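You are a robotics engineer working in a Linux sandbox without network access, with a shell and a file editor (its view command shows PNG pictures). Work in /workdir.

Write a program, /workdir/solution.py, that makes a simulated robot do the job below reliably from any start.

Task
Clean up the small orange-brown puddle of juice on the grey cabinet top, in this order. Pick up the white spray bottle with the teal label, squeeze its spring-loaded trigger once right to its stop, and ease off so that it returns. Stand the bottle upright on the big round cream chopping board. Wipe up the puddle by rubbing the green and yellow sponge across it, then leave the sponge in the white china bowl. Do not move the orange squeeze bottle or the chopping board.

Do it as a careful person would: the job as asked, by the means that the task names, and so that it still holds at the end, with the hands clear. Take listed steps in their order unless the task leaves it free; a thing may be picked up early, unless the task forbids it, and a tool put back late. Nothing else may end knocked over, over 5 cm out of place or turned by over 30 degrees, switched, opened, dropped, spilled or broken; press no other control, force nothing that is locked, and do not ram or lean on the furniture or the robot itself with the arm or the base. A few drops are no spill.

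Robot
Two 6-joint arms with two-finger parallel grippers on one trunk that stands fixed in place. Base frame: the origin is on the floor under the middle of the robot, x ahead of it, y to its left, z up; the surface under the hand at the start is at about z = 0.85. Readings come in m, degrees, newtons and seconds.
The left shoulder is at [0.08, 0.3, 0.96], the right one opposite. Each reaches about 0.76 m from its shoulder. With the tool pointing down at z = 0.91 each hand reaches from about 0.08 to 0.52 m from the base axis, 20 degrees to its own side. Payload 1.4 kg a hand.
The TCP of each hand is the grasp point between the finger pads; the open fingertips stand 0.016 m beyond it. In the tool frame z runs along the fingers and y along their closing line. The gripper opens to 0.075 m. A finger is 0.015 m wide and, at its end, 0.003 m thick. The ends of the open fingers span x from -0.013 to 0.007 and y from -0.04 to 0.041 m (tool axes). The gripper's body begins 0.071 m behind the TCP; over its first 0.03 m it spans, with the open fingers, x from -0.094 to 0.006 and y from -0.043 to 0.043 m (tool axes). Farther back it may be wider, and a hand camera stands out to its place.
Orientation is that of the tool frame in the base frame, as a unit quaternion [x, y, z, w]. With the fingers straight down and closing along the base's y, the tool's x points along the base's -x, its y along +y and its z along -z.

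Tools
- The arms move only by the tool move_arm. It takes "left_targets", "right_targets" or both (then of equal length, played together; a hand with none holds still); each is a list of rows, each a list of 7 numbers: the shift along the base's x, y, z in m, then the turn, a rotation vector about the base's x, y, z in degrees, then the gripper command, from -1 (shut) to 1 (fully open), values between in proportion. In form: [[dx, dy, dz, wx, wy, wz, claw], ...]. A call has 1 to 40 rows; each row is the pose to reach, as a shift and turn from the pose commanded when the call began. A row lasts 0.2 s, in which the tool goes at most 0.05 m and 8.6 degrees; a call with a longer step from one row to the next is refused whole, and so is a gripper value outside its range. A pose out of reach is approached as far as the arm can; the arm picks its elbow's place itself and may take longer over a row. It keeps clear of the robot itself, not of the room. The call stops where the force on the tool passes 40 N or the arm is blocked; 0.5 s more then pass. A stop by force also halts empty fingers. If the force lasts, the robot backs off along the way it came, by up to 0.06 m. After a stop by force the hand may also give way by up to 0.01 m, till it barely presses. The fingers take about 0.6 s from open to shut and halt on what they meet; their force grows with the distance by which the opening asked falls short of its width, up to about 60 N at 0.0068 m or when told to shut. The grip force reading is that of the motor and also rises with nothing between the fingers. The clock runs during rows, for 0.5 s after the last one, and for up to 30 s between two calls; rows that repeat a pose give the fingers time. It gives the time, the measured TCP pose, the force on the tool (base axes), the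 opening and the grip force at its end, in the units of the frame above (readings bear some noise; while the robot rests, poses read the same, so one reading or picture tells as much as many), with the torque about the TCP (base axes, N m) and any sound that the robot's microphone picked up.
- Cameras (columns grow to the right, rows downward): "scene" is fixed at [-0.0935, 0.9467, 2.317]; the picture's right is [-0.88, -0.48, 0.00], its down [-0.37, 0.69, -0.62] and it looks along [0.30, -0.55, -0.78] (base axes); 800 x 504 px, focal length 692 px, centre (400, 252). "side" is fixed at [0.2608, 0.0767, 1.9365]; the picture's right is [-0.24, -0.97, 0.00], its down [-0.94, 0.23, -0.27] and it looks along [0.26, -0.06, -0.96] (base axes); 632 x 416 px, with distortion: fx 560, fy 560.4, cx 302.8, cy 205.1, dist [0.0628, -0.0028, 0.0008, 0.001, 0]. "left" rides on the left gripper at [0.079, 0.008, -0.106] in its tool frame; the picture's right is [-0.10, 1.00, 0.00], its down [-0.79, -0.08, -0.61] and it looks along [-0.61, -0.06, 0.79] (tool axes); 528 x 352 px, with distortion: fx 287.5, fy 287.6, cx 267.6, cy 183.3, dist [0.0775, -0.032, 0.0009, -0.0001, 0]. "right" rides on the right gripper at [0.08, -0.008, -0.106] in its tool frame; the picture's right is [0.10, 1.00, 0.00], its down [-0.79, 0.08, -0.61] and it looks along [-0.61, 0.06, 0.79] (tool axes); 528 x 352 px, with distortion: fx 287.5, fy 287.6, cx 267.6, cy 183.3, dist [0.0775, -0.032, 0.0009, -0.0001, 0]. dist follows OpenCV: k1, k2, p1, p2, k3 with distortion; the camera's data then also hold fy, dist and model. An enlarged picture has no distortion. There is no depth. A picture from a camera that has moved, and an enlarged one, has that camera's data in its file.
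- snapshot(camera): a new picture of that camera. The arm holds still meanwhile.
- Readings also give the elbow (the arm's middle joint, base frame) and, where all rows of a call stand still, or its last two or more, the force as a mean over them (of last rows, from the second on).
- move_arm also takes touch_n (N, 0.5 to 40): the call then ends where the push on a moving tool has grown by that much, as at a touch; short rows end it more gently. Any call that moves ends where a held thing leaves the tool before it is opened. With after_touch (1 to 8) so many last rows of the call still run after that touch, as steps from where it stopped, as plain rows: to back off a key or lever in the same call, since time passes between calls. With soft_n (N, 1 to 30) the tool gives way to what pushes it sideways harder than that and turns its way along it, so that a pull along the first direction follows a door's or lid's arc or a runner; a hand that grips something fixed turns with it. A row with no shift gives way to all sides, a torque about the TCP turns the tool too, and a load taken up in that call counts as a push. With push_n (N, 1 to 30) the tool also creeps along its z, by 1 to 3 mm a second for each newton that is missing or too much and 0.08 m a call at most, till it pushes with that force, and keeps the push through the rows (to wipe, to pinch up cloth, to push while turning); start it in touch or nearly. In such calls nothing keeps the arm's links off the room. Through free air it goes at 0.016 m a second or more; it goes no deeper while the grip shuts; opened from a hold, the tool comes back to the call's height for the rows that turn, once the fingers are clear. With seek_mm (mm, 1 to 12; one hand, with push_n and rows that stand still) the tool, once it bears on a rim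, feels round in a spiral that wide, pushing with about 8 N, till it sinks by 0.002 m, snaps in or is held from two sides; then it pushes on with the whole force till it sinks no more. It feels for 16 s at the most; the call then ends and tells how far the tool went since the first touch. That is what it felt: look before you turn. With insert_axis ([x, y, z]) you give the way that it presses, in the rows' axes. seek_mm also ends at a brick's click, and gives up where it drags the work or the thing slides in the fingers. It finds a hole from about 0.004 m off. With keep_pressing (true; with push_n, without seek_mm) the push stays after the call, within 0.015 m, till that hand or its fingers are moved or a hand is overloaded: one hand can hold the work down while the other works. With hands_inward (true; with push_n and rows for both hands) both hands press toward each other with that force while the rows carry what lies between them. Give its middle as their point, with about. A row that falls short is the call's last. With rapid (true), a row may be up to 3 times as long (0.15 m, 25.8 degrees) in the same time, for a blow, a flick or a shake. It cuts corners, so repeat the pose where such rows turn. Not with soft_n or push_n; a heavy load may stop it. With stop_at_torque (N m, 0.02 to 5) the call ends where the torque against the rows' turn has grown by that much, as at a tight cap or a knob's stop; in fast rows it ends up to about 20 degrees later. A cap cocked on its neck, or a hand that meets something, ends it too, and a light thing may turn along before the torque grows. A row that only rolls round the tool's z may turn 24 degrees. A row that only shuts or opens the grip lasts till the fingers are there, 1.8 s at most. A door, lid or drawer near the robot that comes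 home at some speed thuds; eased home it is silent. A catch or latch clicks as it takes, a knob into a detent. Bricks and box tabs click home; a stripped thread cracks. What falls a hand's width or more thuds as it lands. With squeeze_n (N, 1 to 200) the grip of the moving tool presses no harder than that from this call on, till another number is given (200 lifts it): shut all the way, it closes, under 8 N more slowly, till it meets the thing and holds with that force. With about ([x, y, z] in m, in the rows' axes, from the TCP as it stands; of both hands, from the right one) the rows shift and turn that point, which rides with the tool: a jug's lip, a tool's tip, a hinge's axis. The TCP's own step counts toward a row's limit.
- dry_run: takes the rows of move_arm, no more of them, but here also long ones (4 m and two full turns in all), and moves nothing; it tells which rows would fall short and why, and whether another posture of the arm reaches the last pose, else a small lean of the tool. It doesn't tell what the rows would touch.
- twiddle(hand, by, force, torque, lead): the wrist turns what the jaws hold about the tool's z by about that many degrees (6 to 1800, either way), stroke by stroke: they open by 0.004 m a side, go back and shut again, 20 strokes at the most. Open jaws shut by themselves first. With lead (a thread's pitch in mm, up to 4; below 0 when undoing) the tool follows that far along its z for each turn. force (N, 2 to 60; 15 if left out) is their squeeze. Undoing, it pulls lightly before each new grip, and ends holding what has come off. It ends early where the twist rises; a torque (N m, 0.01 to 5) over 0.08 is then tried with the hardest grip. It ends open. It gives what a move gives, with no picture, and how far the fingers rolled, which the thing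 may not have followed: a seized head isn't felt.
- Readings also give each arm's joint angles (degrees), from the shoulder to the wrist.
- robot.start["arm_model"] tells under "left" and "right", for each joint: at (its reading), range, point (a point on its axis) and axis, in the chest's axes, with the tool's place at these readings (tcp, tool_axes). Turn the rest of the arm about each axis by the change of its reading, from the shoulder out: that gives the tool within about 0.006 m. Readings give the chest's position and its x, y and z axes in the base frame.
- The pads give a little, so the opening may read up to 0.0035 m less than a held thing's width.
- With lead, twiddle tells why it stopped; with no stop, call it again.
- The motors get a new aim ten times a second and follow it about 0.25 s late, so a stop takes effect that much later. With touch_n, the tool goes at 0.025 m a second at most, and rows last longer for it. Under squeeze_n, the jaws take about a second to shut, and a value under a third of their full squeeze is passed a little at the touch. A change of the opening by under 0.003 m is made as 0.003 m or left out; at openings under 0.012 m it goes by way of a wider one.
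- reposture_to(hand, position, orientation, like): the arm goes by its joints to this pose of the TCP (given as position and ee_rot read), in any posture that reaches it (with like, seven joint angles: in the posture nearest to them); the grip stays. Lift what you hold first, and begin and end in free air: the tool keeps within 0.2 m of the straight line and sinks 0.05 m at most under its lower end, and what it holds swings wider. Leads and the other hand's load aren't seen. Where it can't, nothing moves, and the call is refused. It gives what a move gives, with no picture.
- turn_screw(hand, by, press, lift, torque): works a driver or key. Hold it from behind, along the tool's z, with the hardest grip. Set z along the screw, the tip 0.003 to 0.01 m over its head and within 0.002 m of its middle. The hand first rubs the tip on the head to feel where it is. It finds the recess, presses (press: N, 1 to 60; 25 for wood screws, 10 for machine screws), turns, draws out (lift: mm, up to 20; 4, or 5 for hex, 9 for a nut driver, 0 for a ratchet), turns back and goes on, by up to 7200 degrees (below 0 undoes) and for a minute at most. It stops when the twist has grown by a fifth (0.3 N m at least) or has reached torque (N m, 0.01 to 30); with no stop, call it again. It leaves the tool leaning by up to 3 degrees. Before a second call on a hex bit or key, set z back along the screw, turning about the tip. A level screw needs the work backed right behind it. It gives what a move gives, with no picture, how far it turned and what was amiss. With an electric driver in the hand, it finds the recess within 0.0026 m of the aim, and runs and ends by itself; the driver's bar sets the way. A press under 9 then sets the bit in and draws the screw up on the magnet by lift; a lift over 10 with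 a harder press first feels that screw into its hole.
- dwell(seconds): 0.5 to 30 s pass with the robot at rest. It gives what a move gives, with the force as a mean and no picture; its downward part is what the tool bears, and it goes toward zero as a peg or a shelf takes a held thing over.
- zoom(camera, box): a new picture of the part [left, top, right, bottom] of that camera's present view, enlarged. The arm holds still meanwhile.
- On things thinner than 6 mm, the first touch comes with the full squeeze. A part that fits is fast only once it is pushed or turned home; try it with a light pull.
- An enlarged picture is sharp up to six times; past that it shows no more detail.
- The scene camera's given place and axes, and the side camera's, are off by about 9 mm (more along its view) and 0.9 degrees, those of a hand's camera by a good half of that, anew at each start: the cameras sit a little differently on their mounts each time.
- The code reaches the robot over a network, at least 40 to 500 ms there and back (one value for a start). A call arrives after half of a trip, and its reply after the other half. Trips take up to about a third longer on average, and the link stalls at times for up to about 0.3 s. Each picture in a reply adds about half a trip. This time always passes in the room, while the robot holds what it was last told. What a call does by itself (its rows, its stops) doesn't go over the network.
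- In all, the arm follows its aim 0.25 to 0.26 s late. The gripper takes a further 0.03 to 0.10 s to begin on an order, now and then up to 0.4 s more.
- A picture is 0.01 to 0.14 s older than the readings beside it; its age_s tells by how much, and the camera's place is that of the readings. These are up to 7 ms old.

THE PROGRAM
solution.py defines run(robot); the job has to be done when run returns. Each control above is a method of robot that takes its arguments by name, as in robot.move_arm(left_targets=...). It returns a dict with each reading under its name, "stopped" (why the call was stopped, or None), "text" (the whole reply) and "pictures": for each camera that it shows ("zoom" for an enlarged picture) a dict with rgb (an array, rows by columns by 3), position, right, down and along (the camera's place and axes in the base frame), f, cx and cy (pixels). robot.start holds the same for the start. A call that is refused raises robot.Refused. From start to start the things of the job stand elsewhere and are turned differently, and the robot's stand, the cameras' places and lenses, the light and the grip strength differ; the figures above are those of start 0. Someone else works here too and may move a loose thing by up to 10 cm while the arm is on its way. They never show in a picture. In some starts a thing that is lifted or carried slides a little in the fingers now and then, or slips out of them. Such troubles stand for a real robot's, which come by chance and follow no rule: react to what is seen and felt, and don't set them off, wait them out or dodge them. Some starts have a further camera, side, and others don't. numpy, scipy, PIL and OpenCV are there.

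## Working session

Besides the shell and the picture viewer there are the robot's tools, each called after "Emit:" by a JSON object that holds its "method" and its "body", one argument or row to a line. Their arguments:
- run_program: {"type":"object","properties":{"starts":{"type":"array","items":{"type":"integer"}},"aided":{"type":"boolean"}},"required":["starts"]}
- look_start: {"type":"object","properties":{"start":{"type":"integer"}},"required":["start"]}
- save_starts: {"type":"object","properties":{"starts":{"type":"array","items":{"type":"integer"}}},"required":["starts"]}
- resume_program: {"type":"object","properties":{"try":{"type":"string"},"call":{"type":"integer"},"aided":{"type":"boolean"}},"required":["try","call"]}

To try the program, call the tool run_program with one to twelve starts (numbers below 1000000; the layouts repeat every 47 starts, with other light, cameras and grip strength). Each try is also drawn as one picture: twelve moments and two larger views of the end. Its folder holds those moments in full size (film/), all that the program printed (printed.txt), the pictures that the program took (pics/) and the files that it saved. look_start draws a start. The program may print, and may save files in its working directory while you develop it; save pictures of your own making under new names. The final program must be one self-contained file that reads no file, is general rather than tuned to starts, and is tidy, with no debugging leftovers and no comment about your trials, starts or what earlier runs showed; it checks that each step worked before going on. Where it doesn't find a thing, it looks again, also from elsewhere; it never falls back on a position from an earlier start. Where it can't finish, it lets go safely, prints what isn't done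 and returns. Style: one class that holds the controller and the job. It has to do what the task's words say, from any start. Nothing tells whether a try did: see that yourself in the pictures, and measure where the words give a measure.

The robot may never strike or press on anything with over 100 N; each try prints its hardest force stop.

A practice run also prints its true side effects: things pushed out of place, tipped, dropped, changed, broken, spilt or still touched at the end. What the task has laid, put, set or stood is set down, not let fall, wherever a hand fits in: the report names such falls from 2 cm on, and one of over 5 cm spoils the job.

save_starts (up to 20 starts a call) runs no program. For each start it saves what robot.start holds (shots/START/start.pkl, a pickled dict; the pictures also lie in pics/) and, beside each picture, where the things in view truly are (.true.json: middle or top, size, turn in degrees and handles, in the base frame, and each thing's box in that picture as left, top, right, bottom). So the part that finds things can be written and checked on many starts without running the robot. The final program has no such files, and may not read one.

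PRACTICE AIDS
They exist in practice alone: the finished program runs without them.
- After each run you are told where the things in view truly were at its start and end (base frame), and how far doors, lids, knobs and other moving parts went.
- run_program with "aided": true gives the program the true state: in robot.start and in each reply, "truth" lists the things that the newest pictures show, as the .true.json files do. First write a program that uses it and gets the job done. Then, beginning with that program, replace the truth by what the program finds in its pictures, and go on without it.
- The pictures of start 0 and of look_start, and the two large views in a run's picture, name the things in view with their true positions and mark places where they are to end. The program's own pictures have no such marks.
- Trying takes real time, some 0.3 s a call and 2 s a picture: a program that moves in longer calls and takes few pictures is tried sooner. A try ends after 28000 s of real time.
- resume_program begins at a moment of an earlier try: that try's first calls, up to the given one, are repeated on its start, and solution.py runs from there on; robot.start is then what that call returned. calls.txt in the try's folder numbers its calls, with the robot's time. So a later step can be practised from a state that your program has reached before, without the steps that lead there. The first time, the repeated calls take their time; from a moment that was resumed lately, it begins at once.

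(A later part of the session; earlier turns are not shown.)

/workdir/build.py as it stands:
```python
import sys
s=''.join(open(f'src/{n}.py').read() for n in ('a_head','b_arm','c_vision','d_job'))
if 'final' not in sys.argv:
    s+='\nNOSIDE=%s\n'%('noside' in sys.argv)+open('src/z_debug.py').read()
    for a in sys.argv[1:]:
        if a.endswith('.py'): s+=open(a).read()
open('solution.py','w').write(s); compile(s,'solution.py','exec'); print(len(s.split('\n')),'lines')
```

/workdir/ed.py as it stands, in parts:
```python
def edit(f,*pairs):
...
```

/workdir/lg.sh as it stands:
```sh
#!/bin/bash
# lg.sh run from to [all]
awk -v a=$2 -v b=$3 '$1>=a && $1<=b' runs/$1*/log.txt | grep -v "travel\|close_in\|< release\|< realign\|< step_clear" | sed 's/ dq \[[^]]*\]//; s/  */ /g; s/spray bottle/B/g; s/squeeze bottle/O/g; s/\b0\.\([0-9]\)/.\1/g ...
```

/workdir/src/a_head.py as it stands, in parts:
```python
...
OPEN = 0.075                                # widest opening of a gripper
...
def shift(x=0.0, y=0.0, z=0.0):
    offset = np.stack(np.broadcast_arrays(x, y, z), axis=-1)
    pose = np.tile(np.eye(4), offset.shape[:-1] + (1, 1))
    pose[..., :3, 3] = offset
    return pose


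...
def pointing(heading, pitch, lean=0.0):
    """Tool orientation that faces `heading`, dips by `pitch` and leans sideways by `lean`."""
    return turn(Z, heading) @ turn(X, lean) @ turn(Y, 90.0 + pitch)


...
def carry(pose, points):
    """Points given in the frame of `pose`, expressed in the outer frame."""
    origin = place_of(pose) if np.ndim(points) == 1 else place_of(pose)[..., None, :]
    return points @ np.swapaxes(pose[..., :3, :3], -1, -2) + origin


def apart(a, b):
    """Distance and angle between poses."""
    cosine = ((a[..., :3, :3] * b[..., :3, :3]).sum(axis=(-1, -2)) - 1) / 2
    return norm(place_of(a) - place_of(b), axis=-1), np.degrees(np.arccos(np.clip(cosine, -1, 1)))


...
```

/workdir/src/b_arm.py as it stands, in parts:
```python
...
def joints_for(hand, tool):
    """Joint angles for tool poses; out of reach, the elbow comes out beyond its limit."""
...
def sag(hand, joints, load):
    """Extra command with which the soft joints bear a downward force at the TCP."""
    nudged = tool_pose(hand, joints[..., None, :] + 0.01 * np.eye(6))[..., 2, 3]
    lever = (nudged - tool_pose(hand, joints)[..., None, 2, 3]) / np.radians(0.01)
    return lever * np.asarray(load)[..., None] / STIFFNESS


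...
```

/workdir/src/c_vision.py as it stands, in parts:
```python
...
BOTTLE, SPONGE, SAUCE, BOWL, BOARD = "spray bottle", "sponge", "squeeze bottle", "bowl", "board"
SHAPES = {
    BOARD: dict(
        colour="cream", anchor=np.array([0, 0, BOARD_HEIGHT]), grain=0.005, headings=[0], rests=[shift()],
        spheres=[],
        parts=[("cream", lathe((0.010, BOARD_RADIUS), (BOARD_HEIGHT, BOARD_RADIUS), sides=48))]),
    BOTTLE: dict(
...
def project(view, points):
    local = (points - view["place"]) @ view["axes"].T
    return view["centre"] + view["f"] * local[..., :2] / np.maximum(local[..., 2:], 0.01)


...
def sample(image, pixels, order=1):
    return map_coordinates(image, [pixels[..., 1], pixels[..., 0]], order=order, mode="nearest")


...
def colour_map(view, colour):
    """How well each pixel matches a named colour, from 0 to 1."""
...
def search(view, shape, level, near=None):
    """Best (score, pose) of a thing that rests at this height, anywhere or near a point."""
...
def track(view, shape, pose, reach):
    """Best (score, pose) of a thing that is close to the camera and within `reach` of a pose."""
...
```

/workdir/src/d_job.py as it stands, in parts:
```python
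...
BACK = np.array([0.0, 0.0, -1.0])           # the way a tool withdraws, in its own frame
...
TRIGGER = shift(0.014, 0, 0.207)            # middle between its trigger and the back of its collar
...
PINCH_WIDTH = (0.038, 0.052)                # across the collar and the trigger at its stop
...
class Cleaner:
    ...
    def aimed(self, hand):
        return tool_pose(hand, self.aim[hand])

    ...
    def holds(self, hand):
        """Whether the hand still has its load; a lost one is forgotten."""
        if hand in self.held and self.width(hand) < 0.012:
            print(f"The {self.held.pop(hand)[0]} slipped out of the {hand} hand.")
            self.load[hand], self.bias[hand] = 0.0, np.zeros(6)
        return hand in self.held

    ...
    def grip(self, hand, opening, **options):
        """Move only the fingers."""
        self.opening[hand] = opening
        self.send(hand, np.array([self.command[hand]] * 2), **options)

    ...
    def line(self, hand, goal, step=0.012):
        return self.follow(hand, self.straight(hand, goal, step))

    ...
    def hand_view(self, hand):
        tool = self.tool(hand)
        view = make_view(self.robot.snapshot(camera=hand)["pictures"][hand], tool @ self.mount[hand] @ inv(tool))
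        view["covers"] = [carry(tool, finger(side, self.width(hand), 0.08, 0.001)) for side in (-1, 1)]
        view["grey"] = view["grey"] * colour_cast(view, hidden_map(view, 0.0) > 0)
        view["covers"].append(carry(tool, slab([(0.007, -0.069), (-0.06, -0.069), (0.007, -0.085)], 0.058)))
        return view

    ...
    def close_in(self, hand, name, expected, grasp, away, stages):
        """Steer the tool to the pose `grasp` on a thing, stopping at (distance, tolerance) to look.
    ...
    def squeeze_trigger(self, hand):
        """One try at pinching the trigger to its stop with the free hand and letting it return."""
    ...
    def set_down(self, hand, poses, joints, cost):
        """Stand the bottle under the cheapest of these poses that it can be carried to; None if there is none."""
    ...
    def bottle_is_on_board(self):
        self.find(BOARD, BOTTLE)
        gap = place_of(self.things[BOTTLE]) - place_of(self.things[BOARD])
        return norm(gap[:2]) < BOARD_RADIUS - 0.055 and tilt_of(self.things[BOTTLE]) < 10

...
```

View /workdir/v/a.png

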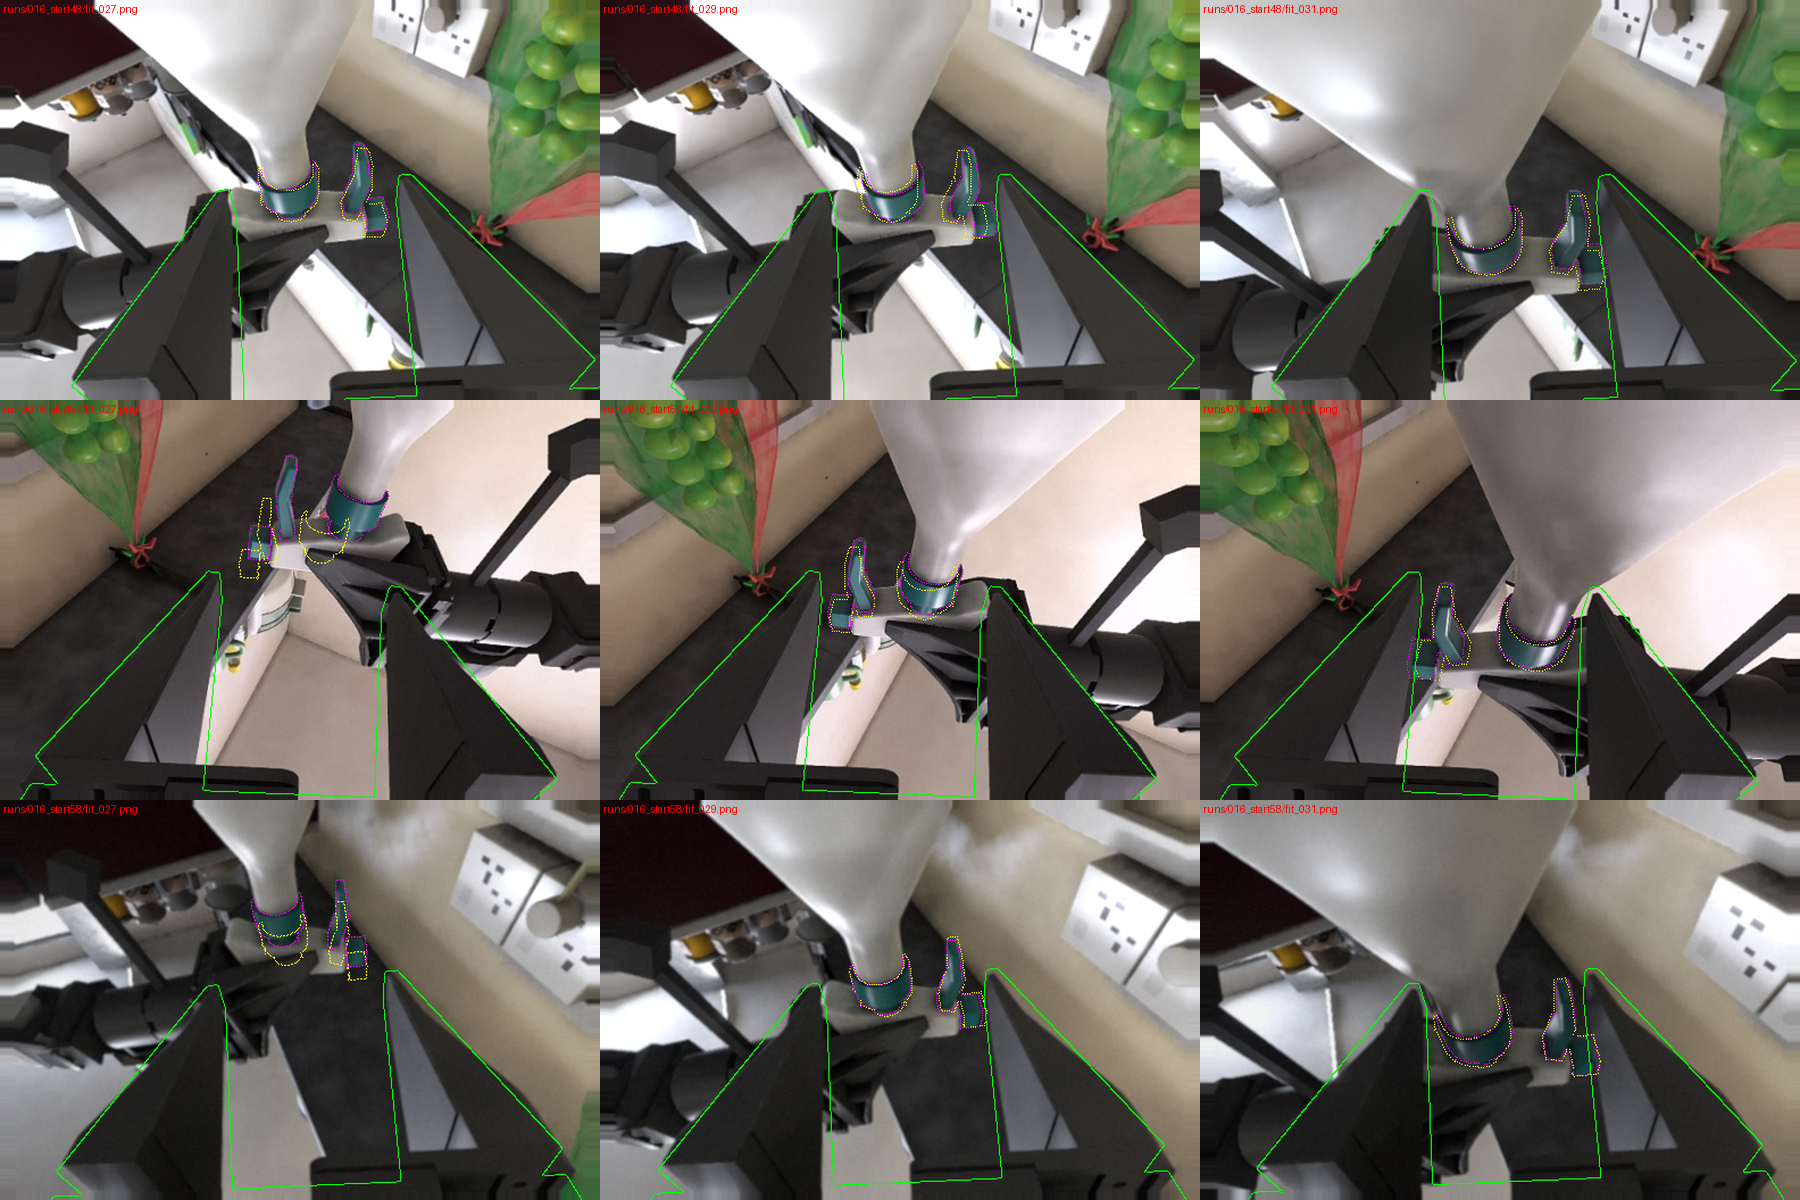

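```bash
cd /workdir && cat > pinch.py <<'E'
import glob,re,sys,numpy as np
from scipy.spatial.transform import Rotation as R
rows=[]
for r in sorted(sum([glob.glob(f'runs/{a}*') for a in sys.argv[1:]],[])):
    on=False; seen=tool=None
    for l in open(r+'/log.txt'):
        if '> squeeze_trigger' in l: on=True; h=l.split()[-1][0]
        if '< squeeze_trigger' in l: on=False
        if not on: continue
        m=re.search(r'sight_of .*= <(\S+) (\S+) (\S+) o (\S+) (\S+) (\S+)>',l)
        if m: v=np.array(m.groups(),float); seen=(v[:3],R.from_euler('ZYX',v[3:],degrees=True),v[3])
        m=re.search(r' ([lr]) +\d+ <(\S+) (\S+) (\S+) t (\S+) (\S+) (\S+)>.* w (\S+) (\S+)(.*)',l)
        if m and m[1]!=h:
            p=np.array(m.groups()[1:4],float)
            if float(m[9])>8 and seen:
                a=seen[1].inv().apply(tool-seen[0])*1000; b=seen[1].inv().apply(p-tool)*1000
                side=(float(m[5])-seen[2]+180)%360-180; s=np.sign(side); front=(s>0)==(h=='r')
                rows.append((a[2],'%-13s %s x%3.0f depth%3.0f z%4.0f | moved %3.0f %3.0f %3.0f | w %s f %s %s'%(r[5:],'F' if front else 'B',a[0],a[1]*s,a[2],b[0],b[1]*s,b[2],m[8],m[9],'click' if 'click' in m[10] else '')))
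            tool=p
for _,t in sorted(rows): print(t)
E
python pinch.py 01
```

```text
Traceback (most recent call last):
  File "/workdir/pinch.py", line 6, in <module>
    for l in open(r+'/log.txt'):
             ~~~~^^^^^^^^^^^^^^
FileNotFoundError: [Errno 2] No such file or directory: 'runs/014_start14/log.txt'
```

```bash
cd /workdir && python pinch.py 010 011 012 013 015 016
```

```text
011_start2    F x 13 depth -8 z 200 | moved  -1   0  -4 | w 0.0418 f 54.2 click
011_start4    F x 16 depth -7 z 201 | moved  -7  -2   0 | w 0.0473 f 53.1 click
010_start1    B x 14 depth -4 z 202 | moved  -2   2  -1 | w 0.0476 f 48.2 click
011_start19   B x 16 depth -8 z 202 | moved -17   7   2 | w 0.0278 f 52.7 
011_start19   B x 14 depth -7 z 202 | moved -16   5   0 | w 0.0283 f 52.1 
011_start19   B x 15 depth -4 z 202 | moved -17   6   1 | w 0.0281 f 52.1 
011_start10   B x 15 depth -6 z 202 | moved  -4   1   2 | w 0.0473 f 57.7 click
011_start19   B x 16 depth -8 z 203 | moved -16   6   1 | w 0.0281 f 51.7 
011_start0    B x 16 depth -5 z 203 | moved  -5  -0   2 | w 0.047 f 59.4 click
011_start10   B x 13 depth -7 z 203 | moved -15   3 -29 | w 0.0297 f 58.6 click
011_start19   B x 14 depth -8 z 203 | moved -12   5   1 | w 0.0286 f 52.8 
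011_start10   B x 15 depth -7 z 203 | moved  -4   2  -4 | w 0.03 f 59.0 click
011_start19   B x 14 depth -7 z 203 | moved -13   6   1 | w 0.0276 f 51.5 
011_start19   B x 14 depth -5 z 203 | moved -16   5   1 | w 0.0281 f 51.9 
011_start19   B x 16 depth -4 z 203 | moved -15   5   1 | w 0.0278 f 51.9 
016_start51   F x 16 depth -4 z 203 | moved  -5  -2  -1 | w 0.0492 f 53.8 click
011_start19   B x 13 depth -7 z 203 | moved -13   6   2 | w 0.0281 f 51.3 
011_start10   B x 13 depth -6 z 203 | moved -14   2 -31 | w 0.0297 f 59.0 click
011_start3    B x 13 depth -6 z 204 | moved  -2   0  -1 | w 0.0413 f 59.3 click
011_start19   B x 15 depth -6 z 204 | moved -15   4   0 | w 0.0283 f 51.7 click
011_start19   B x 13 depth -8 z 204 | moved -12   6   0 | w 0.0286 f 52.2 
011_start10   B x 14 depth -6 z 204 | moved -16   4 -29 | w 0.0297 f 58.4 click
016_start48   B x 15 depth -5 z 204 | moved  -3   2  -5 | w 0.0296 f 49.8 click
016_start21   F x 16 depth -4 z 204 | moved  -5  -0  -1 | w 0.0502 f 58.5 click
011_start19   B x 14 depth -6 z 205 | moved -14   5   2 | w 0.0276 f 51.7 
011_start19   B x 13 depth -6 z 205 | moved -13   5   1 | w 0.0281 f 52.4 
016_start47   B x 16 depth -4 z 205 | moved  -6  -0   4 | w 0.0489 f 57.2 click
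016_start27   F x 16 depth -2 z 205 | moved  -4  -0   0 | w 0.0518 f 54.2 click
016_start58   B x 13 depth -7 z 205 | moved  -2   2  -0 | w 0.0472 f 60.2 click
016_start49   B x 15 depth -5 z 206 | moved  -4  -0  -0 | w 0.049 f 55.7 click
016_start57   B x 15 depth -6 z 206 | moved  -3   3  -7 | w 0.0295 f 59.1 click
015_start20   F x 13 depth -8 z 206 | moved  -2  -0  -1 | w 0.0522 f 52.0 click
015_start22   B x 16 depth -6 z 207 | moved  -2   0  -0 | w 0.0497 f 50.0 click
016_start62   F x 15 depth -6 z 207 | moved  -5  -0  -1 | w 0.0504 f 59.3 click
012_start5    B x 11 depth -6 z 207 | moved  -2   1   1 | w 0.0519 f 54.2 click
012_start10   B x 12 depth -8 z 207 | moved  -0   1   0 | w 0.0465 f 58.4 click
015_start28   F x 13 depth -7 z 208 | moved  -3   0  -0 | w 0.0518 f 60.5 click
016_start50   B x 17 depth -6 z 208 | moved  -5   0  -0 | w 0.0486 f 59.2 click
013_start11   B x 15 depth -9 z 208 | moved  -2   2  -0 | w 0.0497 f 56.7 click
013_start25   B x 14 depth -6 z 208 | moved  -3   1  -0 | w 0.0511 f 52.9 click
013_start26   B x 14 depth -5 z 208 | moved  -1   0   1 | w 0.0529 f 52.0 click
013_start18   F x 15 depth -4 z 208 | moved  -7  -1  -2 | w 0.0506 f 49.4 click
015_start24   B x 13 depth -6 z 208 | moved  -2   1  -1 | w 0.0507 f 52.2 click
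015_start23   B x 14 depth -6 z 208 | moved  -4  -0  -1 | w 0.0493 f 56.8 click
015_start13   B x 18 depth -6 z 209 | moved  -4   1   1 | w 0.0527 f 54.1 click
012_start9    B x 15 depth -3 z 209 | moved  -1   2  -1 | w 0.0483 f 49.6 click
015_start15   F x 14 depth -6 z 209 | moved  -3  -0  -0 | w 0.0523 f 60.5 click
012_start6    B x 11 depth -5 z 209 | moved  -1  -0   1 | w 0.0528 f 58.1 click
015_start16   B x 13 depth -4 z 209 | moved  -4   1   1 | w 0.0527 f 54.4 click
013_start12   F x 13 depth -6 z 209 | moved  -4  -1   0 | w 0.0528 f 58.7 click
013_start17   F x 15 depth -7 z 210 | moved  -5   0   0 | w 0.0528 f 56.1 click
015_start29   F x 16 depth -4 z 210 | moved  -4   0  -1 | w 0.0521 f 54.4 click
012_start19   B x 13 depth -6 z 210 | moved  -3   0   2 | w 0.0528 f 52.0 click
012_start7    F x 12 depth -4 z 210 | moved  -4  -0  -1 | w 0.052 f 55.9 click
012_start8    F x 12 depth -7 z 210 | moved  -2  -0  -1 | w 0.0528 f 57.8 click
013_start19   B x 14 depth -5 z 210 | moved  -3   1   0 | w 0.0528 f 51.7 click
013_start14   B x 14 depth -4 z 211 | moved  -4   2   0 | w 0.0527 f 56.5 click
```

```bash
cd /workdir && cat > e1.py <<'E'
from ed import edit
edit('d_job','TRIGGER = shift(0.014, 0, 0.207)','TRIGGER = shift(0.013, 0, 0.212)',
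('''        squeezed = False
        if seen is not None and self.holds(hand):''','''    def set_down('''),
'''        if seen is not None and self.holds(hand) and self.pinch(other):
            self.to_do.remove(SQUEEZE)
        self.line(other, self.aimed(other) @ shift(*apart(self.aimed(other), ready)[0] * BACK))
        if SQUEEZE not in self.to_do and self.trigger_is_back(other, seen):
            self.to_do.remove(EASE_OFF)

    def pinch(self, hand):
        """Close the fingers until the trigger bears on its stop, then ease off; whether it got there."""
        clicked = False
        for opening in (0.044, 0.040, 0.036):
            self.grip(hand, opening, squeeze_n=200)
            clicked |= "click" in self.now["text"]
            width = self.width(hand)
            if width - opening > (0.003 if clicked else 0.006):
                break
        self.grip(hand, OPEN)
        if clicked or PINCH_WIDTH[0] < width < PINCH_WIDTH[1]:
            return True
        # Jaws that shut too far have passed under the trigger; jaws that stay wide have met the head.
        self.trigger = shift(z=0.003 * np.sign(PINCH_WIDTH[1] - width)) @ self.trigger
        return False

    def trigger_is_back(self, hand, expected):
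        view = self.hand_view(hand)
        _, pose = track(view, SHAPES[BOTTLE], expected, 0.03)
        blade = np.linspace((0.0395, 0, 0.207), (0.0405, 0, 0.218), 10)
        return pose is not None and sample(colour_map(view, "teal"), project(view, carry(pose, blade))).mean() > 0.3

''',
'''or not self.holds(hand):
            return False
        seen = self.close_in(other''','''or not self.holds(hand):
            return
        seen = self.close_in(other''',
'pinch = TRIGGER @ pointing','pinch = self.trigger @ pointing',
'''        self.to_do = ["squeeze the trigger", "stand the bottle on the board", "wipe up the puddle",
                      "leave the sponge in the bowl"]''','''        self.trigger = TRIGGER
        self.to_do = [SQUEEZE, EASE_OFF, STAND, WIPE, LEAVE]''',
'''BOTTLE_WEIGHT = 6.4
''','''BOTTLE_WEIGHT = 6.4

SQUEEZE = "squeeze the trigger"
EASE_OFF = "see the trigger return"
STAND = "stand the bottle on the board"
WIPE = "wipe up the puddle"
LEAVE = "leave the sponge in the bowl"
''',
'''            elif "squeeze the trigger" in self.to_do:
                if self.squeeze_trigger(hand):
                    self.to_do.remove("squeeze the trigger")
''','''            elif SQUEEZE in self.to_do:
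                self.squeeze_trigger(hand)
''',
'''if "squeeze the trigger" not in self.to_do and self.bottle_is_on_board():
                    return self.to_do.remove("stand the bottle on the board")''','''if SQUEEZE not in self.to_do and self.bottle_is_on_board():
                    self.to_do.remove(STAND)
                    return''',
'elif "wipe up the puddle" in self.to_do','elif WIPE in self.to_do',
'self.to_do.remove("wipe up the puddle")','self.to_do.remove(WIPE)',
'''return self.to_do.remove("leave the sponge in the bowl")''','''self.to_do.remove(LEAVE)
                    return''')
E
cat ed.py; python e1.py; grep -n -A3 "def set_down" src/d_job.py | head; for r in runs/015* runs/016*; do echo -n "${r:5} "; grep "INTOOL spray" $r/log.txt | sed 's/.* z //' | awk '{printf "%d/%s ", ($1-.985)*1000, $3}' | awk '{print $1, $(NF-1), $NF}'; done; grep -h "out of reach" runs/016*/log.txt runs/015*/log.txt | cut -c1-330
```

```text
def edit(f,*pairs):
    s=open(f'src/{f}.py').read()
    for a,b in zip(pairs[::2],pairs[1::2]):
        if isinstance(a,tuple):
            i=s.index(a[0]); j=s.index(a[1],i+1); s=s[:i]+b+s[j:]
        else:
            assert s.count(a)==1,(s.count(a),a); s=s.replace(a,b)
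    open(f'src/{f}.py','w').write(s)
622:    def set_down(self, hand, poses, joints, cost):
623-        """Stand the bottle under the cheapest of these poses that it can be carried to; None if there is none."""
624-        order = cheapest(cost, 300)
625-        leaving = joints_for(hand, tool_pose(hand, joints[order])[:, None] @ shift(z=[0, -0.05, -0.1]))
015_start13 39/3 39/3 43/2
015_start15 29/3 29/3 39/2
015_start16 35/4 35/4 33/1
015_start20 33/3 31/3 49/2
015_start21 37/3 43/2 43/2
015_start22 35/2 35/2 43/3
015_start23 45/1 45/1 35/1
015_start24 43/3 43/3 37/2
015_start27 29/4 37/2 39/2
015_start28 29/4 29/4 35/3
015_start29 33/2 33/2 41/1
016_start21 41/2 41/2 39/2
016_start27 25/4 25/4 33/4
016_start47 17/5 19/4 35/4
016_start48 35/3 35/3 33/4
016_start49 41/2 43/2 39/2
016_start50 39/2 39/2 29/1
016_start51 31/3 31/3 37/3
016_start57 21/4 23/4 27/4
016_start58 41/3 41/3 39/0
016_start62 39/2 43/2 43/2
```

```bash
cd /workdir && for r in 016_start47 016_start57 016_start27 015_start20 015_start23; do echo $r; ./lg.sh $r 18 50 | grep "w .023\|w .024\|INTOOL\|realign" | awk '!/INTOOL/{p=0;print} /INTOOL/{if(!p)print;p=1}' | head -14; done; grep -n -B2 -A22 "^def sag" src/b_arm.py
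```

```text
016_start47
 20 > realign [ .012 -.022 -.009]
 21 . 44.7 l 2 <.6065 -.1027 1.0974 t -83 -8 -3> e [-2 0 3] F10 lag7 w .0238 60.2 
 22 . 48.0 l 13 <.6101 -.1025 1.1025 t -83 -5 -8> e [-1 1 12] F10 lag50 w .0238 60.5 
 23 . 50.3 l 8 <.5682 -.0518 1.1233 t -79 -6 -6> e [ 6 0 -26] F12 lag82 w .0238 60.1 
 25 INTOOL B [ 2. -11. 129.] z 1.002 tilt 5
 36 . 75.2 l 25 <.5888 .2396 1.1324 t -48 -6 -6> e [ 3 -1 -17] F14 lag65 w .0238 59.7 
 37 INTOOL B [ -3. -8. 131.] z 1.02 tilt 4
 38 . 79.5 l 16 <.5831 .2394 1.1121 t -49 -8 -4> e [-3 -1 2] F1 lag10 w .0238 59.7 
016_start57
 22 > realign [ .022 -.021 -.007]
 23 . 44.0 l 2 <.6969 -.0092 1.0991 t -3 1 3> e [ 0 -1 3] F5 lag8 w .0238 59.2 
 24 . 47.2 l 13 <.6968 -.0066 1.0954 t -3 6 6> e [ 2 0 13] F12 lag66 w .0238 58.9 
 25 . 50.5 l 13 <.5826 .0698 1.1307 t -20 3 3> e [ 1 -2 -20] F10 lag96 w .0238 59.1 
 27 INTOOL B [-11. -5. 131.] z 1.007 tilt 4
 36 . 72.0 l 21 <.7268 .2737 1.1269 t -16 5 3> e [ -2 0 -24] F16 lag100 w .0238 59.0 
 37 INTOOL B [ 3. -0. 132.] z 1.013 tilt 4
 38 . 76.0 l 16 <.7282 .2736 1.1165 t -16 1 3> e [-1 0 5] F5 lag2 w .0238 59.3 
016_start27
 20 > realign [-.003 .001 .015]
 21 . 37.5 l 2 <.6435 .0316 1.1194 t -4 3 -2> e [0 0 1] F7 lag4 w .0239 54.3 
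 22 . 40.5 l 12 <.6429 .0323 1.1619 t -3 4 -1> e [ -1 1 -11] F16 lag87 w .0239 54.3 
 23 . 42.5 l 7 <.6403 .0011 1.1511 t -26 5 -1> e [ 2 -1 -22] F10 lag120 w .0239 53.8 
 25 INTOOL B [ -5. -0. 126.] z 1.01 tilt 4
 36 . 65.8 l 22 <.6143 .2578 1.1610 t -23 5 -1> e [ 5 3 -12] F9 lag93 w .0238 54.2 
 37 INTOOL B [ -6. 3. 126.] z 1.019 tilt 4
 38 . 69.7 l 16 <.6122 .2562 1.1396 t -24 1 -0> e [3 1 5] F7 lag11 w .0238 54.2 
015_start20
 22 > realign [-.004 -.016 .02 ]
 23 . 48.7 l 2 <.6150 -.1030 1.1256 t -49 1 -5> e [0 0 3] F3 lag7 w .0238 51.4 
 24 . 51.8 l 12 <.6155 -.1026 1.1650 t -48 3 -5> e [ 0 0 -13] F20 lag97 w .0238 51.8 
 25 . 53.6 l 5 <.6050 -.0483 1.1634 t -50 3 -5> e [ 4 -1 -14] F13 lag107 w .0238 51.9 
 27 INTOOL B [ -7. -9. 128.] z 1.018 tilt 3
 40 . 78.7 l 22 <.6355 .2063 1.1692 t -47 2 -5> e [ 3 0 -9] F20 lag70 w .0238 52.1 
 41 INTOOL B [-11. -8. 138.] z 1.034 tilt 2
 42 . 82.7 l 16 <.6348 .2073 1.1343 t -48 1 -5> e [ 2 1 -4] F5 lag8 w .0238 52.1 
015_start23
 22 > realign [ .002 .005 -0 ]
 23 . 53.3 r 2 <.5760 -.1208 1.1045 t 74 7 -1> e [0 0 0] F3 lag4 w .0238 58.1 
 37 > realign [ 0 -.002 -.001]
 38 . 76.1 r 2 <.5640 -.1198 1.1052 t 71 8 -1> e [0 1 2] F4 lag4 w .0238 58.0 
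 39 . 79.2 r 12 <.5620 -.1206 1.1516 t 71 8 0> e [-2 0 -6] F16 lag48 w .0238 57.8 
 41 INTOOL B [ -8. 0. 131.] z 1.03 tilt 1
 50 . 102.7 r 24 <.5392 .1578 1.1487 t 49 9 -0> e [-1 2 -9] F25 lag96 w .0238 58.3 
50-
51-
52:def sag(hand, joints, load):
53-    """Extra command with which the soft joints bear a downward force at the TCP."""
54-    nudged = tool_pose(hand, joints[..., None, :] + 0.01 * np.eye(6))[..., 2, 3]
55-    lever = (nudged - tool_pose(hand, joints)[..., None, 2, 3]) / np.radians(0.01)
56-    return lever * np.asarray(load)[..., None] / STIFFNESS
57-
58-
59-def slack(joints):
60-    """Degrees left to the nearest joint limit."""
61-    return np.minimum(joints - LOWEST, HIGHEST - joints).min(axis=-1)
62-
63-
64-def strain(joints):
65-    """Cost of a posture: it grows near the joint limits and as the arm stretches."""
66-    cost = ramp(slack(joints), 12, 0) ** 2 + ramp(joints[..., 2], 60, 25) ** 2
67-    return np.where(slack(joints) < 0, np.inf, cost)
68-
69-
70-def arm_spheres(hand, joints, opening=OPEN, held=()):
71-    """Centres and radii of the spheres that cover an arm and what it holds."""
72-    fingers = [(x, side * (opening / 2 + y), z, r) for x, y, z, r in FINGER_SPHERES for side in (-1, 1)]
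73-    groups = [np.array(group) for group in LINK_SPHERES[:3] + [LINK_SPHERES[3] + fingers + list(held)]]
74-    centres = [carry(pose, group[:, :3]) for pose, group in zip(link_poses(hand, joints), groups)]
```

```bash
cd /workdir && sed -n 80,120p src/z_debug.py; sed -n 1,50p src/b_arm.py; grep "^ 22" runs/016_start47/log.txt | cut -c1-300; grep "^ 24" runs/016_start57/log.txt | cut -c1-300; ls runs/016_start57; sed -n 24,26p runs/016_start57/calls.txt | cut -c1-300; grep -rh "out of reach" runs/0*/log.txt | grep -o "out of reach.*" | cut -c1-250 | awk 'NR%8==1' | head -5
```

```text
            if n == 'move_arm':
                h = 'left' if 'left_targets' in k else 'right'; c = _C[0]; old = c.now; c.now = o
                ex = [l for l in o['text'].split('\n') if not l.startswith(('left_', 'right_', 'chest', 'time_s')) and 'allow a turn' not in l]
                _log('.', o['time_s'], h[0], len(k[h + '_targets']), _f(c.tool(h)), 'e', np.round((place_of(c.tool(h)) - place_of(c.aimed(h))) * 1000).astype(int), 'dq', np.round(c.joints(h) - c.aim[h], 1), 'F%.0f' % norm(o[h + '_ft_force']), 'lag%.0f' % (1000 * norm(place_of(c.command[h]) + k[h + '_targets'][-1][:3] - place_of(c.tool(h)))), 'w', o[h + '_grip_width'], o[h + '_gripper_force'], ex or '')
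                c.now = old
            return o
        return w
def run(robot):
    c = _C[0] = Cleaner(_Spy(robot))
    try: c.work()
    except Exception: _log(_tb.format_exc()); print(_tb.format_exc()[-600:])
    _log('END', c.to_do, 'mount', _f(c.mount), 'offset', _f(c.offset), 'cpu %.0f' % _t.process_time())
# ---------------------------------------------------------------- the arms

# Joints: swing, shoulder, elbow, wrist pitch, wrist yaw, wrist roll.
BASES = {"left": np.array([0.06, 0.3, 0.96]), "right": np.array([0.06, -0.3, 0.96])}
UPPER_ARM, FOREARM, WRIST, TOOL = 0.264, np.array([-0.06, 0.0, 0.245]), 0.074, np.array([0.044, 0.0, 0.1663])
LOWEST = np.array([-100.0, -86.0, 25.0, -87.0, -87.0, -116.0])
HIGHEST = np.array([100.0, 116.0, 172.0, 87.0, 87.0, 116.0])
STIFFNESS = np.radians([80.0, 80.0, 80.0, 10.0, 10.0, 10.0])    # N m for each degree of deflection
FRICTION = np.array([0.2, 0.6, 0.55, 0.4, 0.25, 0.25])          # degrees by which a joint trails

# Spheres (x, y, z, radius) that cover the upper arm, forearm, wrist and gripper, each in its frame.
LINK_SPHERES = [
    [(0, 0, z, 0.04) for z in (0.07, 0.12, 0.17, 0.22)],
    [(0, 0, 0, 0.045), (-0.035, 0, 0.03, 0.04)] + [(-0.06, 0, z, 0.032) for z in (0.07, 0.11, 0.15, 0.2)],
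    [(0, 0, 0, 0.04), (-0.045, 0, 0.03, 0.035), (-0.057, 0, 0.074, 0.038)],
    [(-0.044, 0, z, 0.033) for z in (-0.11, -0.14, -0.17)]
    + [(x, y, -0.08, 0.019) for x in (-0.01, -0.044, -0.078) for y in (-0.04, 0, 0.04)]
    + [(x, 0, -0.12, 0.014) for x in (0.0, 0.025, 0.05)] + [(0.085, 0, -0.118, 0.025)]]
FROM_WRIST = slice(len(LINK_SPHERES[0]) + len(LINK_SPHERES[1]), None)
FINGER_SPHERES = [(0, 0.002, 0.01, 0.007), (-0.001, 0.004, -0.006, 0.008), (-0.018, 0.004, -0.006, 0.008),
                  (-0.003, 0.006, -0.027, 0.01), (-0.036, 0.006, -0.027, 0.01),
                  (-0.005, 0.008, -0.05, 0.012), (-0.032, 0.008, -0.05, 0.012), (-0.06, 0.008, -0.05, 0.012)]


def link_poses(hand, joints):
    swing, shoulder, elbow, pitch, yaw, roll = np.moveaxis(joints, -1, 0)
    upper = shift(*BASES[hand]) @ turn(Z, swing) @ shift(0.02) @ turn(Y, shoulder)
    fore = upper @ shift(z=UPPER_ARM) @ turn(Y, elbow)
    wrist = fore @ shift(*FOREARM) @ turn(Y, pitch)
    return upper, fore, wrist, wrist @ shift(z=WRIST) @ turn(X, yaw) @ turn(Z, roll) @ shift(*TOOL)


def tool_pose(hand, joints):
    return link_poses(hand, joints)[-1]


def joints_for(hand, tool):
    """Joint angles for tool poses; out of reach, the elbow comes out beyond its limit."""
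    x, y, z = np.moveaxis(carry(tool, -TOOL) - BASES[hand], -1, 0)
    swing = np.arctan2(y, x)
    local = turn(Z, -np.degrees(swing)) @ tool
    pitch = np.arctan2(local[..., 0, 2], local[..., 2, 2]) % (2 * np.pi)
    out, up = np.hypot(x, y) - 0.02 - WRIST * np.sin(pitch), z - WRIST * np.cos(pitch)
    fore = norm(FOREARM)
    bend = np.arccos(np.clip((out ** 2 + up ** 2 - UPPER_ARM ** 2 - fore ** 2) / (2 * UPPER_ARM * fore), -1, 1))
    shoulder = np.arctan2(out, up) - np.arctan2(fore * np.sin(bend), UPPER_ARM + fore * np.cos(bend))
    elbow = bend - np.arctan2(FOREARM[0], FOREARM[2])
    yaw, roll = -np.arcsin(np.clip(local[..., 1, 2], -1, 1)), np.arctan2(local[..., 1, 0], local[..., 1, 1])
    return np.degrees(np.stack([swing, shoulder, elbow, pitch - shoulder - elbow, yaw, roll], axis=-1))

 22  . 48.0 l 13 <0.6101 -0.1025 1.1025 t -83 -5 -8> e [-1  1 12] dq [ 0.1 -0.6  0.1 -2.1  0.2  0.1] F10 lag50 w 0.0238 60.5 
 22 < pick_bottle = left 
 22 > squeeze_trigger left
 24  . 47.2 l 13 <0.6968 -0.0066 1.0954 t -3 6 6> e [ 2  0 13] dq [ 0.1  0.1 -0.9 -1.7 -0.3 -0.1] F12 lag66 w 0.0238 58.9 
 24 < pick_bottle = left 
 24 > squeeze_trigger left
calls.txt
film
film.png
fit_014.pkl
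fit_014.png
fit_016.pkl
fit_016.png
fit_018.pkl
fit_018.png
fit_020.pkl
fit_020.png
fit_022.pkl
fit_022.png
fit_027.pkl
fit_027.png
fit_029.pkl
fit_029.png
fit_031.pkl
fit_031.png
fit_049.pkl
fit_049.png
fit_051.pkl
fit_051.png
fit_054.pkl
fit_054.png
fit_056.pkl
fit_056.png
fit_058.pkl
fit_058.png
log.txt
pics
printed.txt
solution.py
24 47.2 s move_arm
25 50.5 s move_arm
26 54.2 s move_arm
out of reach, approached as far as the arm can: row 1 (row 1: the arm can't take that pose from this posture; short by 0.0 m and 3.0 degrees)"]
out of reach, approached as far as the arm can: row 1 (row 1: the arm can't take that pose from this posture; short by 0.0 m and 3.0 degrees)"]
```

```bash
cd /workdir && python - <<'E' 2>&1 | head -20
exec(open('tv.py').read().split("if __name__")[0])
np.set_printoptions(precision=1,suppress=True)
for p,a in (((.6969,-.0092,1.096),(-3,1,3)),((.6085,-.1027,1.0944),(-83,-8,-3))):
    for dz in (0,.01,.055):
        j=joints_for('left',shift(*p)@shift(z=dz)@pointing(*a)); print(j, j+sag('left',j,6.4))
E
sed -i "s/ and 'allow a turn' not in l\]/ and ('allow a turn' not in l or 'reach' in l)]/" src/z_debug.py; python build.py noside
```

```text
[-32.7  55.1  41.2  -5.1 -29.8   2.4] [-32.7  51.9  39.  -13.  -29.8   2.5]
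[-32.7  55.9  37.4  -2.1 -29.8   2.4] [-32.7  52.7  35.2 -10.  -29.8   2.5]
[-32.7  62.8  13.8  14.5 -29.8   2.4] [-32.7  59.7  11.7   6.6 -29.8   2.5]
[-23.8  62.7  37.8 -25.7  57.9 -16. ] [-23.8  59.7  35.9 -31.5  56.5 -16. ]
[-23.8  63.1  34.7 -23.   57.9 -16. ] [-23.8  60.2  32.8 -28.8  56.5 -16. ]
[-23.8  68.6  13.8  -7.5  57.9 -16. ] [-23.8  65.7  12.  -13.3  56.5 -16. ]
1587 lines
```

Emit:
{"method": "run_program", "body": {
  "starts": [57,47,48],
  "aided": true
}}

```text
start 57: the program ran to its end; ended at 146 s after 77 calls; force stops 0; side effects: none; picture: runs/017_start57/film.png
truly, at the start (base frame, m): spray bottle middle [0.689, -0.007, 0.985], turned -175.0 degrees; spray bottle trigger middle [0.726, -0.004, 1.075], turned to -0.0 degrees (shut 0.0, open 20.0); chopping board middle [0.724, 0.287, 0.858], turned -98.0 degrees; sponge middle [0.535, -0.128, 0.867]; china bowl middle [0.707, -0.256, 0.878], turned -11.0 degrees; chilli squeeze bottle middle [0.524, -0.269, 0.956], turned -88.0 degrees; cabinet drawer middle [0.599, 0.283, 0.688], slid to 0.0 (shut 0.0, open 0.26); sink scraper middle [0.678, 0.546, 0.859], turned -88.0 degrees; freezer door middle [0.387, -0.615, 1.005], turned to 0.0 degrees (shut 0.0, open 110.0); tall cabinet door middle [0.494, -0.121, 0.466], turned to 0.0 degrees (shut 0.0, open 88.0)
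truly, at the end (base frame, m): spray bottle middle [0.718, 0.282, 1.001], turned 160.0 degrees; spray bottle trigger middle [0.752, 0.269, 1.092], turned to -0.0 degrees (shut 0.0, open 20.0); chopping board middle [0.724, 0.287, 0.858], turned -98.0 degrees; sponge middle [0.703, -0.254, 0.876]; china bowl middle [0.707, -0.256, 0.878], turned -11.0 degrees; chilli squeeze bottle middle [0.524, -0.269, 0.956], turned -88.0 degrees; spice jar middle [0.513, -0.428, 1.28], turned -118.0 degrees; spice jar middle [0.565, -0.396, 1.278], turned -115.0 degrees; spice jar lid middle [0.513, -0.428, 1.327], turned -118.0 degrees; spice jar middle [0.492, -0.49, 1.278], turned -132.0 degrees; freezer door middle [0.387, -0.615, 1.005], turned to 0.0 degrees (shut 0.0, open 110.0); spice jar lid middle [0.565, -0.396, 1.323], turned -115.0 degrees; spice jar lid middle [0.492, -0.49, 1.323], turned -132.0 degrees; spice jar middle [0.572, -0.472, 1.28], turned -120.0 degrees
truly, parts that move: spray bottle trigger turns from 0 (shut) to 20 (open) degrees: -0 at the start, -0 to 20 on the way, -0 at the end; cabinet drawer slides from 0 (shut) to 260 (open) mm: 0 at the start, 0 to 0 on the way, 0 at the end; freezer door turns from 0 (shut) to 110 (open) degrees: 0 at the start, 0 to 0 on the way, 0 at the end; tall cabinet door turns from 0 (shut) to 88 (open) degrees: 0 at the start, 0 to 0 on the way, 0 at the end; sink tap knob turns from 0 (shut) to 120 (open) degrees: 0 at the start, 0 to 0 on the way, 0 at the end
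The job is done.

start 47: the program ran to its end; ended at 162 s after 77 calls; force stops 0; side effects: none; picture: runs/017_start47/film.png
truly, at the start (base frame, m): spray bottle middle [0.597, -0.1, 0.985], turned 72.0 degrees; spray bottle trigger middle [0.586, -0.135, 1.075], turned to -0.0 degrees (shut 0.0, open 20.0); chopping board middle [0.566, 0.255, 0.858], turned 94.0 degrees; sponge middle [0.436, -0.216, 0.867]; china bowl middle [0.621, -0.266, 0.878], turned 85.0 degrees; chilli squeeze bottle middle [0.446, -0.342, 0.956], turned 25.0 degrees; cabinet drawer middle [0.499, 0.233, 0.688], slid to 0.0 (shut 0.0, open 0.26); sink scraper middle [0.578, 0.496, 0.859], turned -88.0 degrees; dish soap bottle middle [0.732, 0.532, 0.957], turned -40.0 degrees; spice jar middle [0.465, -0.446, 1.278], turned -115.0 degrees; spice jar middle [0.52, -0.483, 1.284], turned -110.0 degrees; freezer door middle [0.287, -0.665, 1.005], turned to 0.0 degrees (shut 0.0, open 110.0); spice jar middle [0.413, -0.478, 1.28], turned -118.0 degrees
truly, at the end (base frame, m): spray bottle middle [0.573, 0.234, 1.001], turned 131.0 degrees; spray bottle trigger middle [0.598, 0.206, 1.092], turned to -0.0 degrees (shut 0.0, open 20.0); chopping board middle [0.566, 0.255, 0.858], turned 94.0 degrees; sponge middle [0.621, -0.275, 0.879]; china bowl middle [0.621, -0.266, 0.878], turned 85.0 degrees; chilli squeeze bottle middle [0.446, -0.342, 0.956], turned 25.0 degrees; spice jar middle [0.465, -0.446, 1.278], turned -115.0 degrees; spice jar middle [0.413, -0.478, 1.28], turned -118.0 degrees; spice jar lid middle [0.465, -0.446, 1.323], turned -115.0 degrees; spice jar lid middle [0.413, -0.478, 1.327], turned -118.0 degrees; spice jar middle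 [0.392, -0.54, 1.278], turned -132.0 degrees; spice jar middle [0.52, -0.483, 1.284], turned -110.0 degrees; spice jar middle [0.472, -0.522, 1.28], turned -120.0 degrees; spice jar lid middle [0.392, -0.54, 1.323], turned -132.0 degrees; cabinet drawer middle [0.499, 0.233, 0.688], slid to 0.0 (shut 0.0, open 0.26); spice jar lid middle [0.472, -0.522, 1.327], turned -120.0 degrees
truly, parts that move: spray bottle trigger turns from 0 (shut) to 20 (open) degrees: -0 at the start, -0 to 20 on the way, -0 at the end; cabinet drawer slides from 0 (shut) to 260 (open) mm: 0 at the start, 0 to 0 on the way, 0 at the end; freezer door turns from 0 (shut) to 110 (open) degrees: 0 at the start, 0 to 0 on the way, 0 at the end; sink tap knob turns from 0 (shut) to 120 (open) degrees: 0 at the start, 0 to 0 on the way, 0 at the end; tall cabinet door turns from 0 (shut) to 88 (open) degrees: 0 at the start, 0 to 0 on the way, 0 at the end
The job is done.

start 48: the program ran to its end; ended at 174 s after 76 calls; force stops 0; side effects: none; picture: runs/017_start48/film.png
truly, at the start (base frame, m): spray bottle middle [0.698, -0.126, 0.985], turned -163.0 degrees; spray bottle trigger middle [0.734, -0.116, 1.075], turned to -0.0 degrees (shut 0.0, open 20.0); chopping board middle [0.62, 0.137, 0.858], turned -179.0 degrees; sponge middle [0.555, -0.243, 0.866]; china bowl middle [0.71, -0.367, 0.878], turned -3.0 degrees; chilli squeeze bottle middle [0.561, -0.388, 0.955], turned 110.0 degrees; cabinet drawer middle [0.599, 0.183, 0.688], slid to 0.0 (shut 0.0, open 0.26); sink scraper middle [0.678, 0.446, 0.859], turned -88.0 degrees; freezer door middle [0.387, -0.715, 1.005], turned to 0.0 degrees (shut 0.0, open 110.0); tall cabinet door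 middle [0.494, -0.221, 0.466], turned to 0.0 degrees (shut 0.0, open 88.0)
truly, at the end (base frame, m): spray bottle middle [0.625, 0.109, 1.001], turned -147.0 degrees; spray bottle trigger middle [0.656, 0.129, 1.091], turned to -0.0 degrees (shut 0.0, open 20.0); chopping board middle [0.62, 0.137, 0.858], turned -179.0 degrees; sponge middle [0.712, -0.37, 0.876]; china bowl middle [0.71, -0.367, 0.878], turned -4.0 degrees; chilli squeeze bottle middle [0.561, -0.388, 0.955], turned 110.0 degrees; spice jar middle [0.513, -0.528, 1.28], turned -118.0 degrees; spice jar middle [0.565, -0.496, 1.278], turned -115.0 degrees
truly, parts that move: spray bottle trigger turns from 0 (shut) to 20 (open) degrees: -0 at the start, -0 to 20 on the way, -0 at the end; cabinet drawer slides from 0 (shut) to 260 (open) mm: 0 at the start, 0 to 0 on the way, 0 at the end; freezer door turns from 0 (shut) to 110 (open) degrees: 0 at the start, 0 to 0 on the way, 0 at the end; tall cabinet door turns from 0 (shut) to 88 (open) degrees: 0 at the start, 0 to 0 on the way, 0 at the end
The job is done.
```

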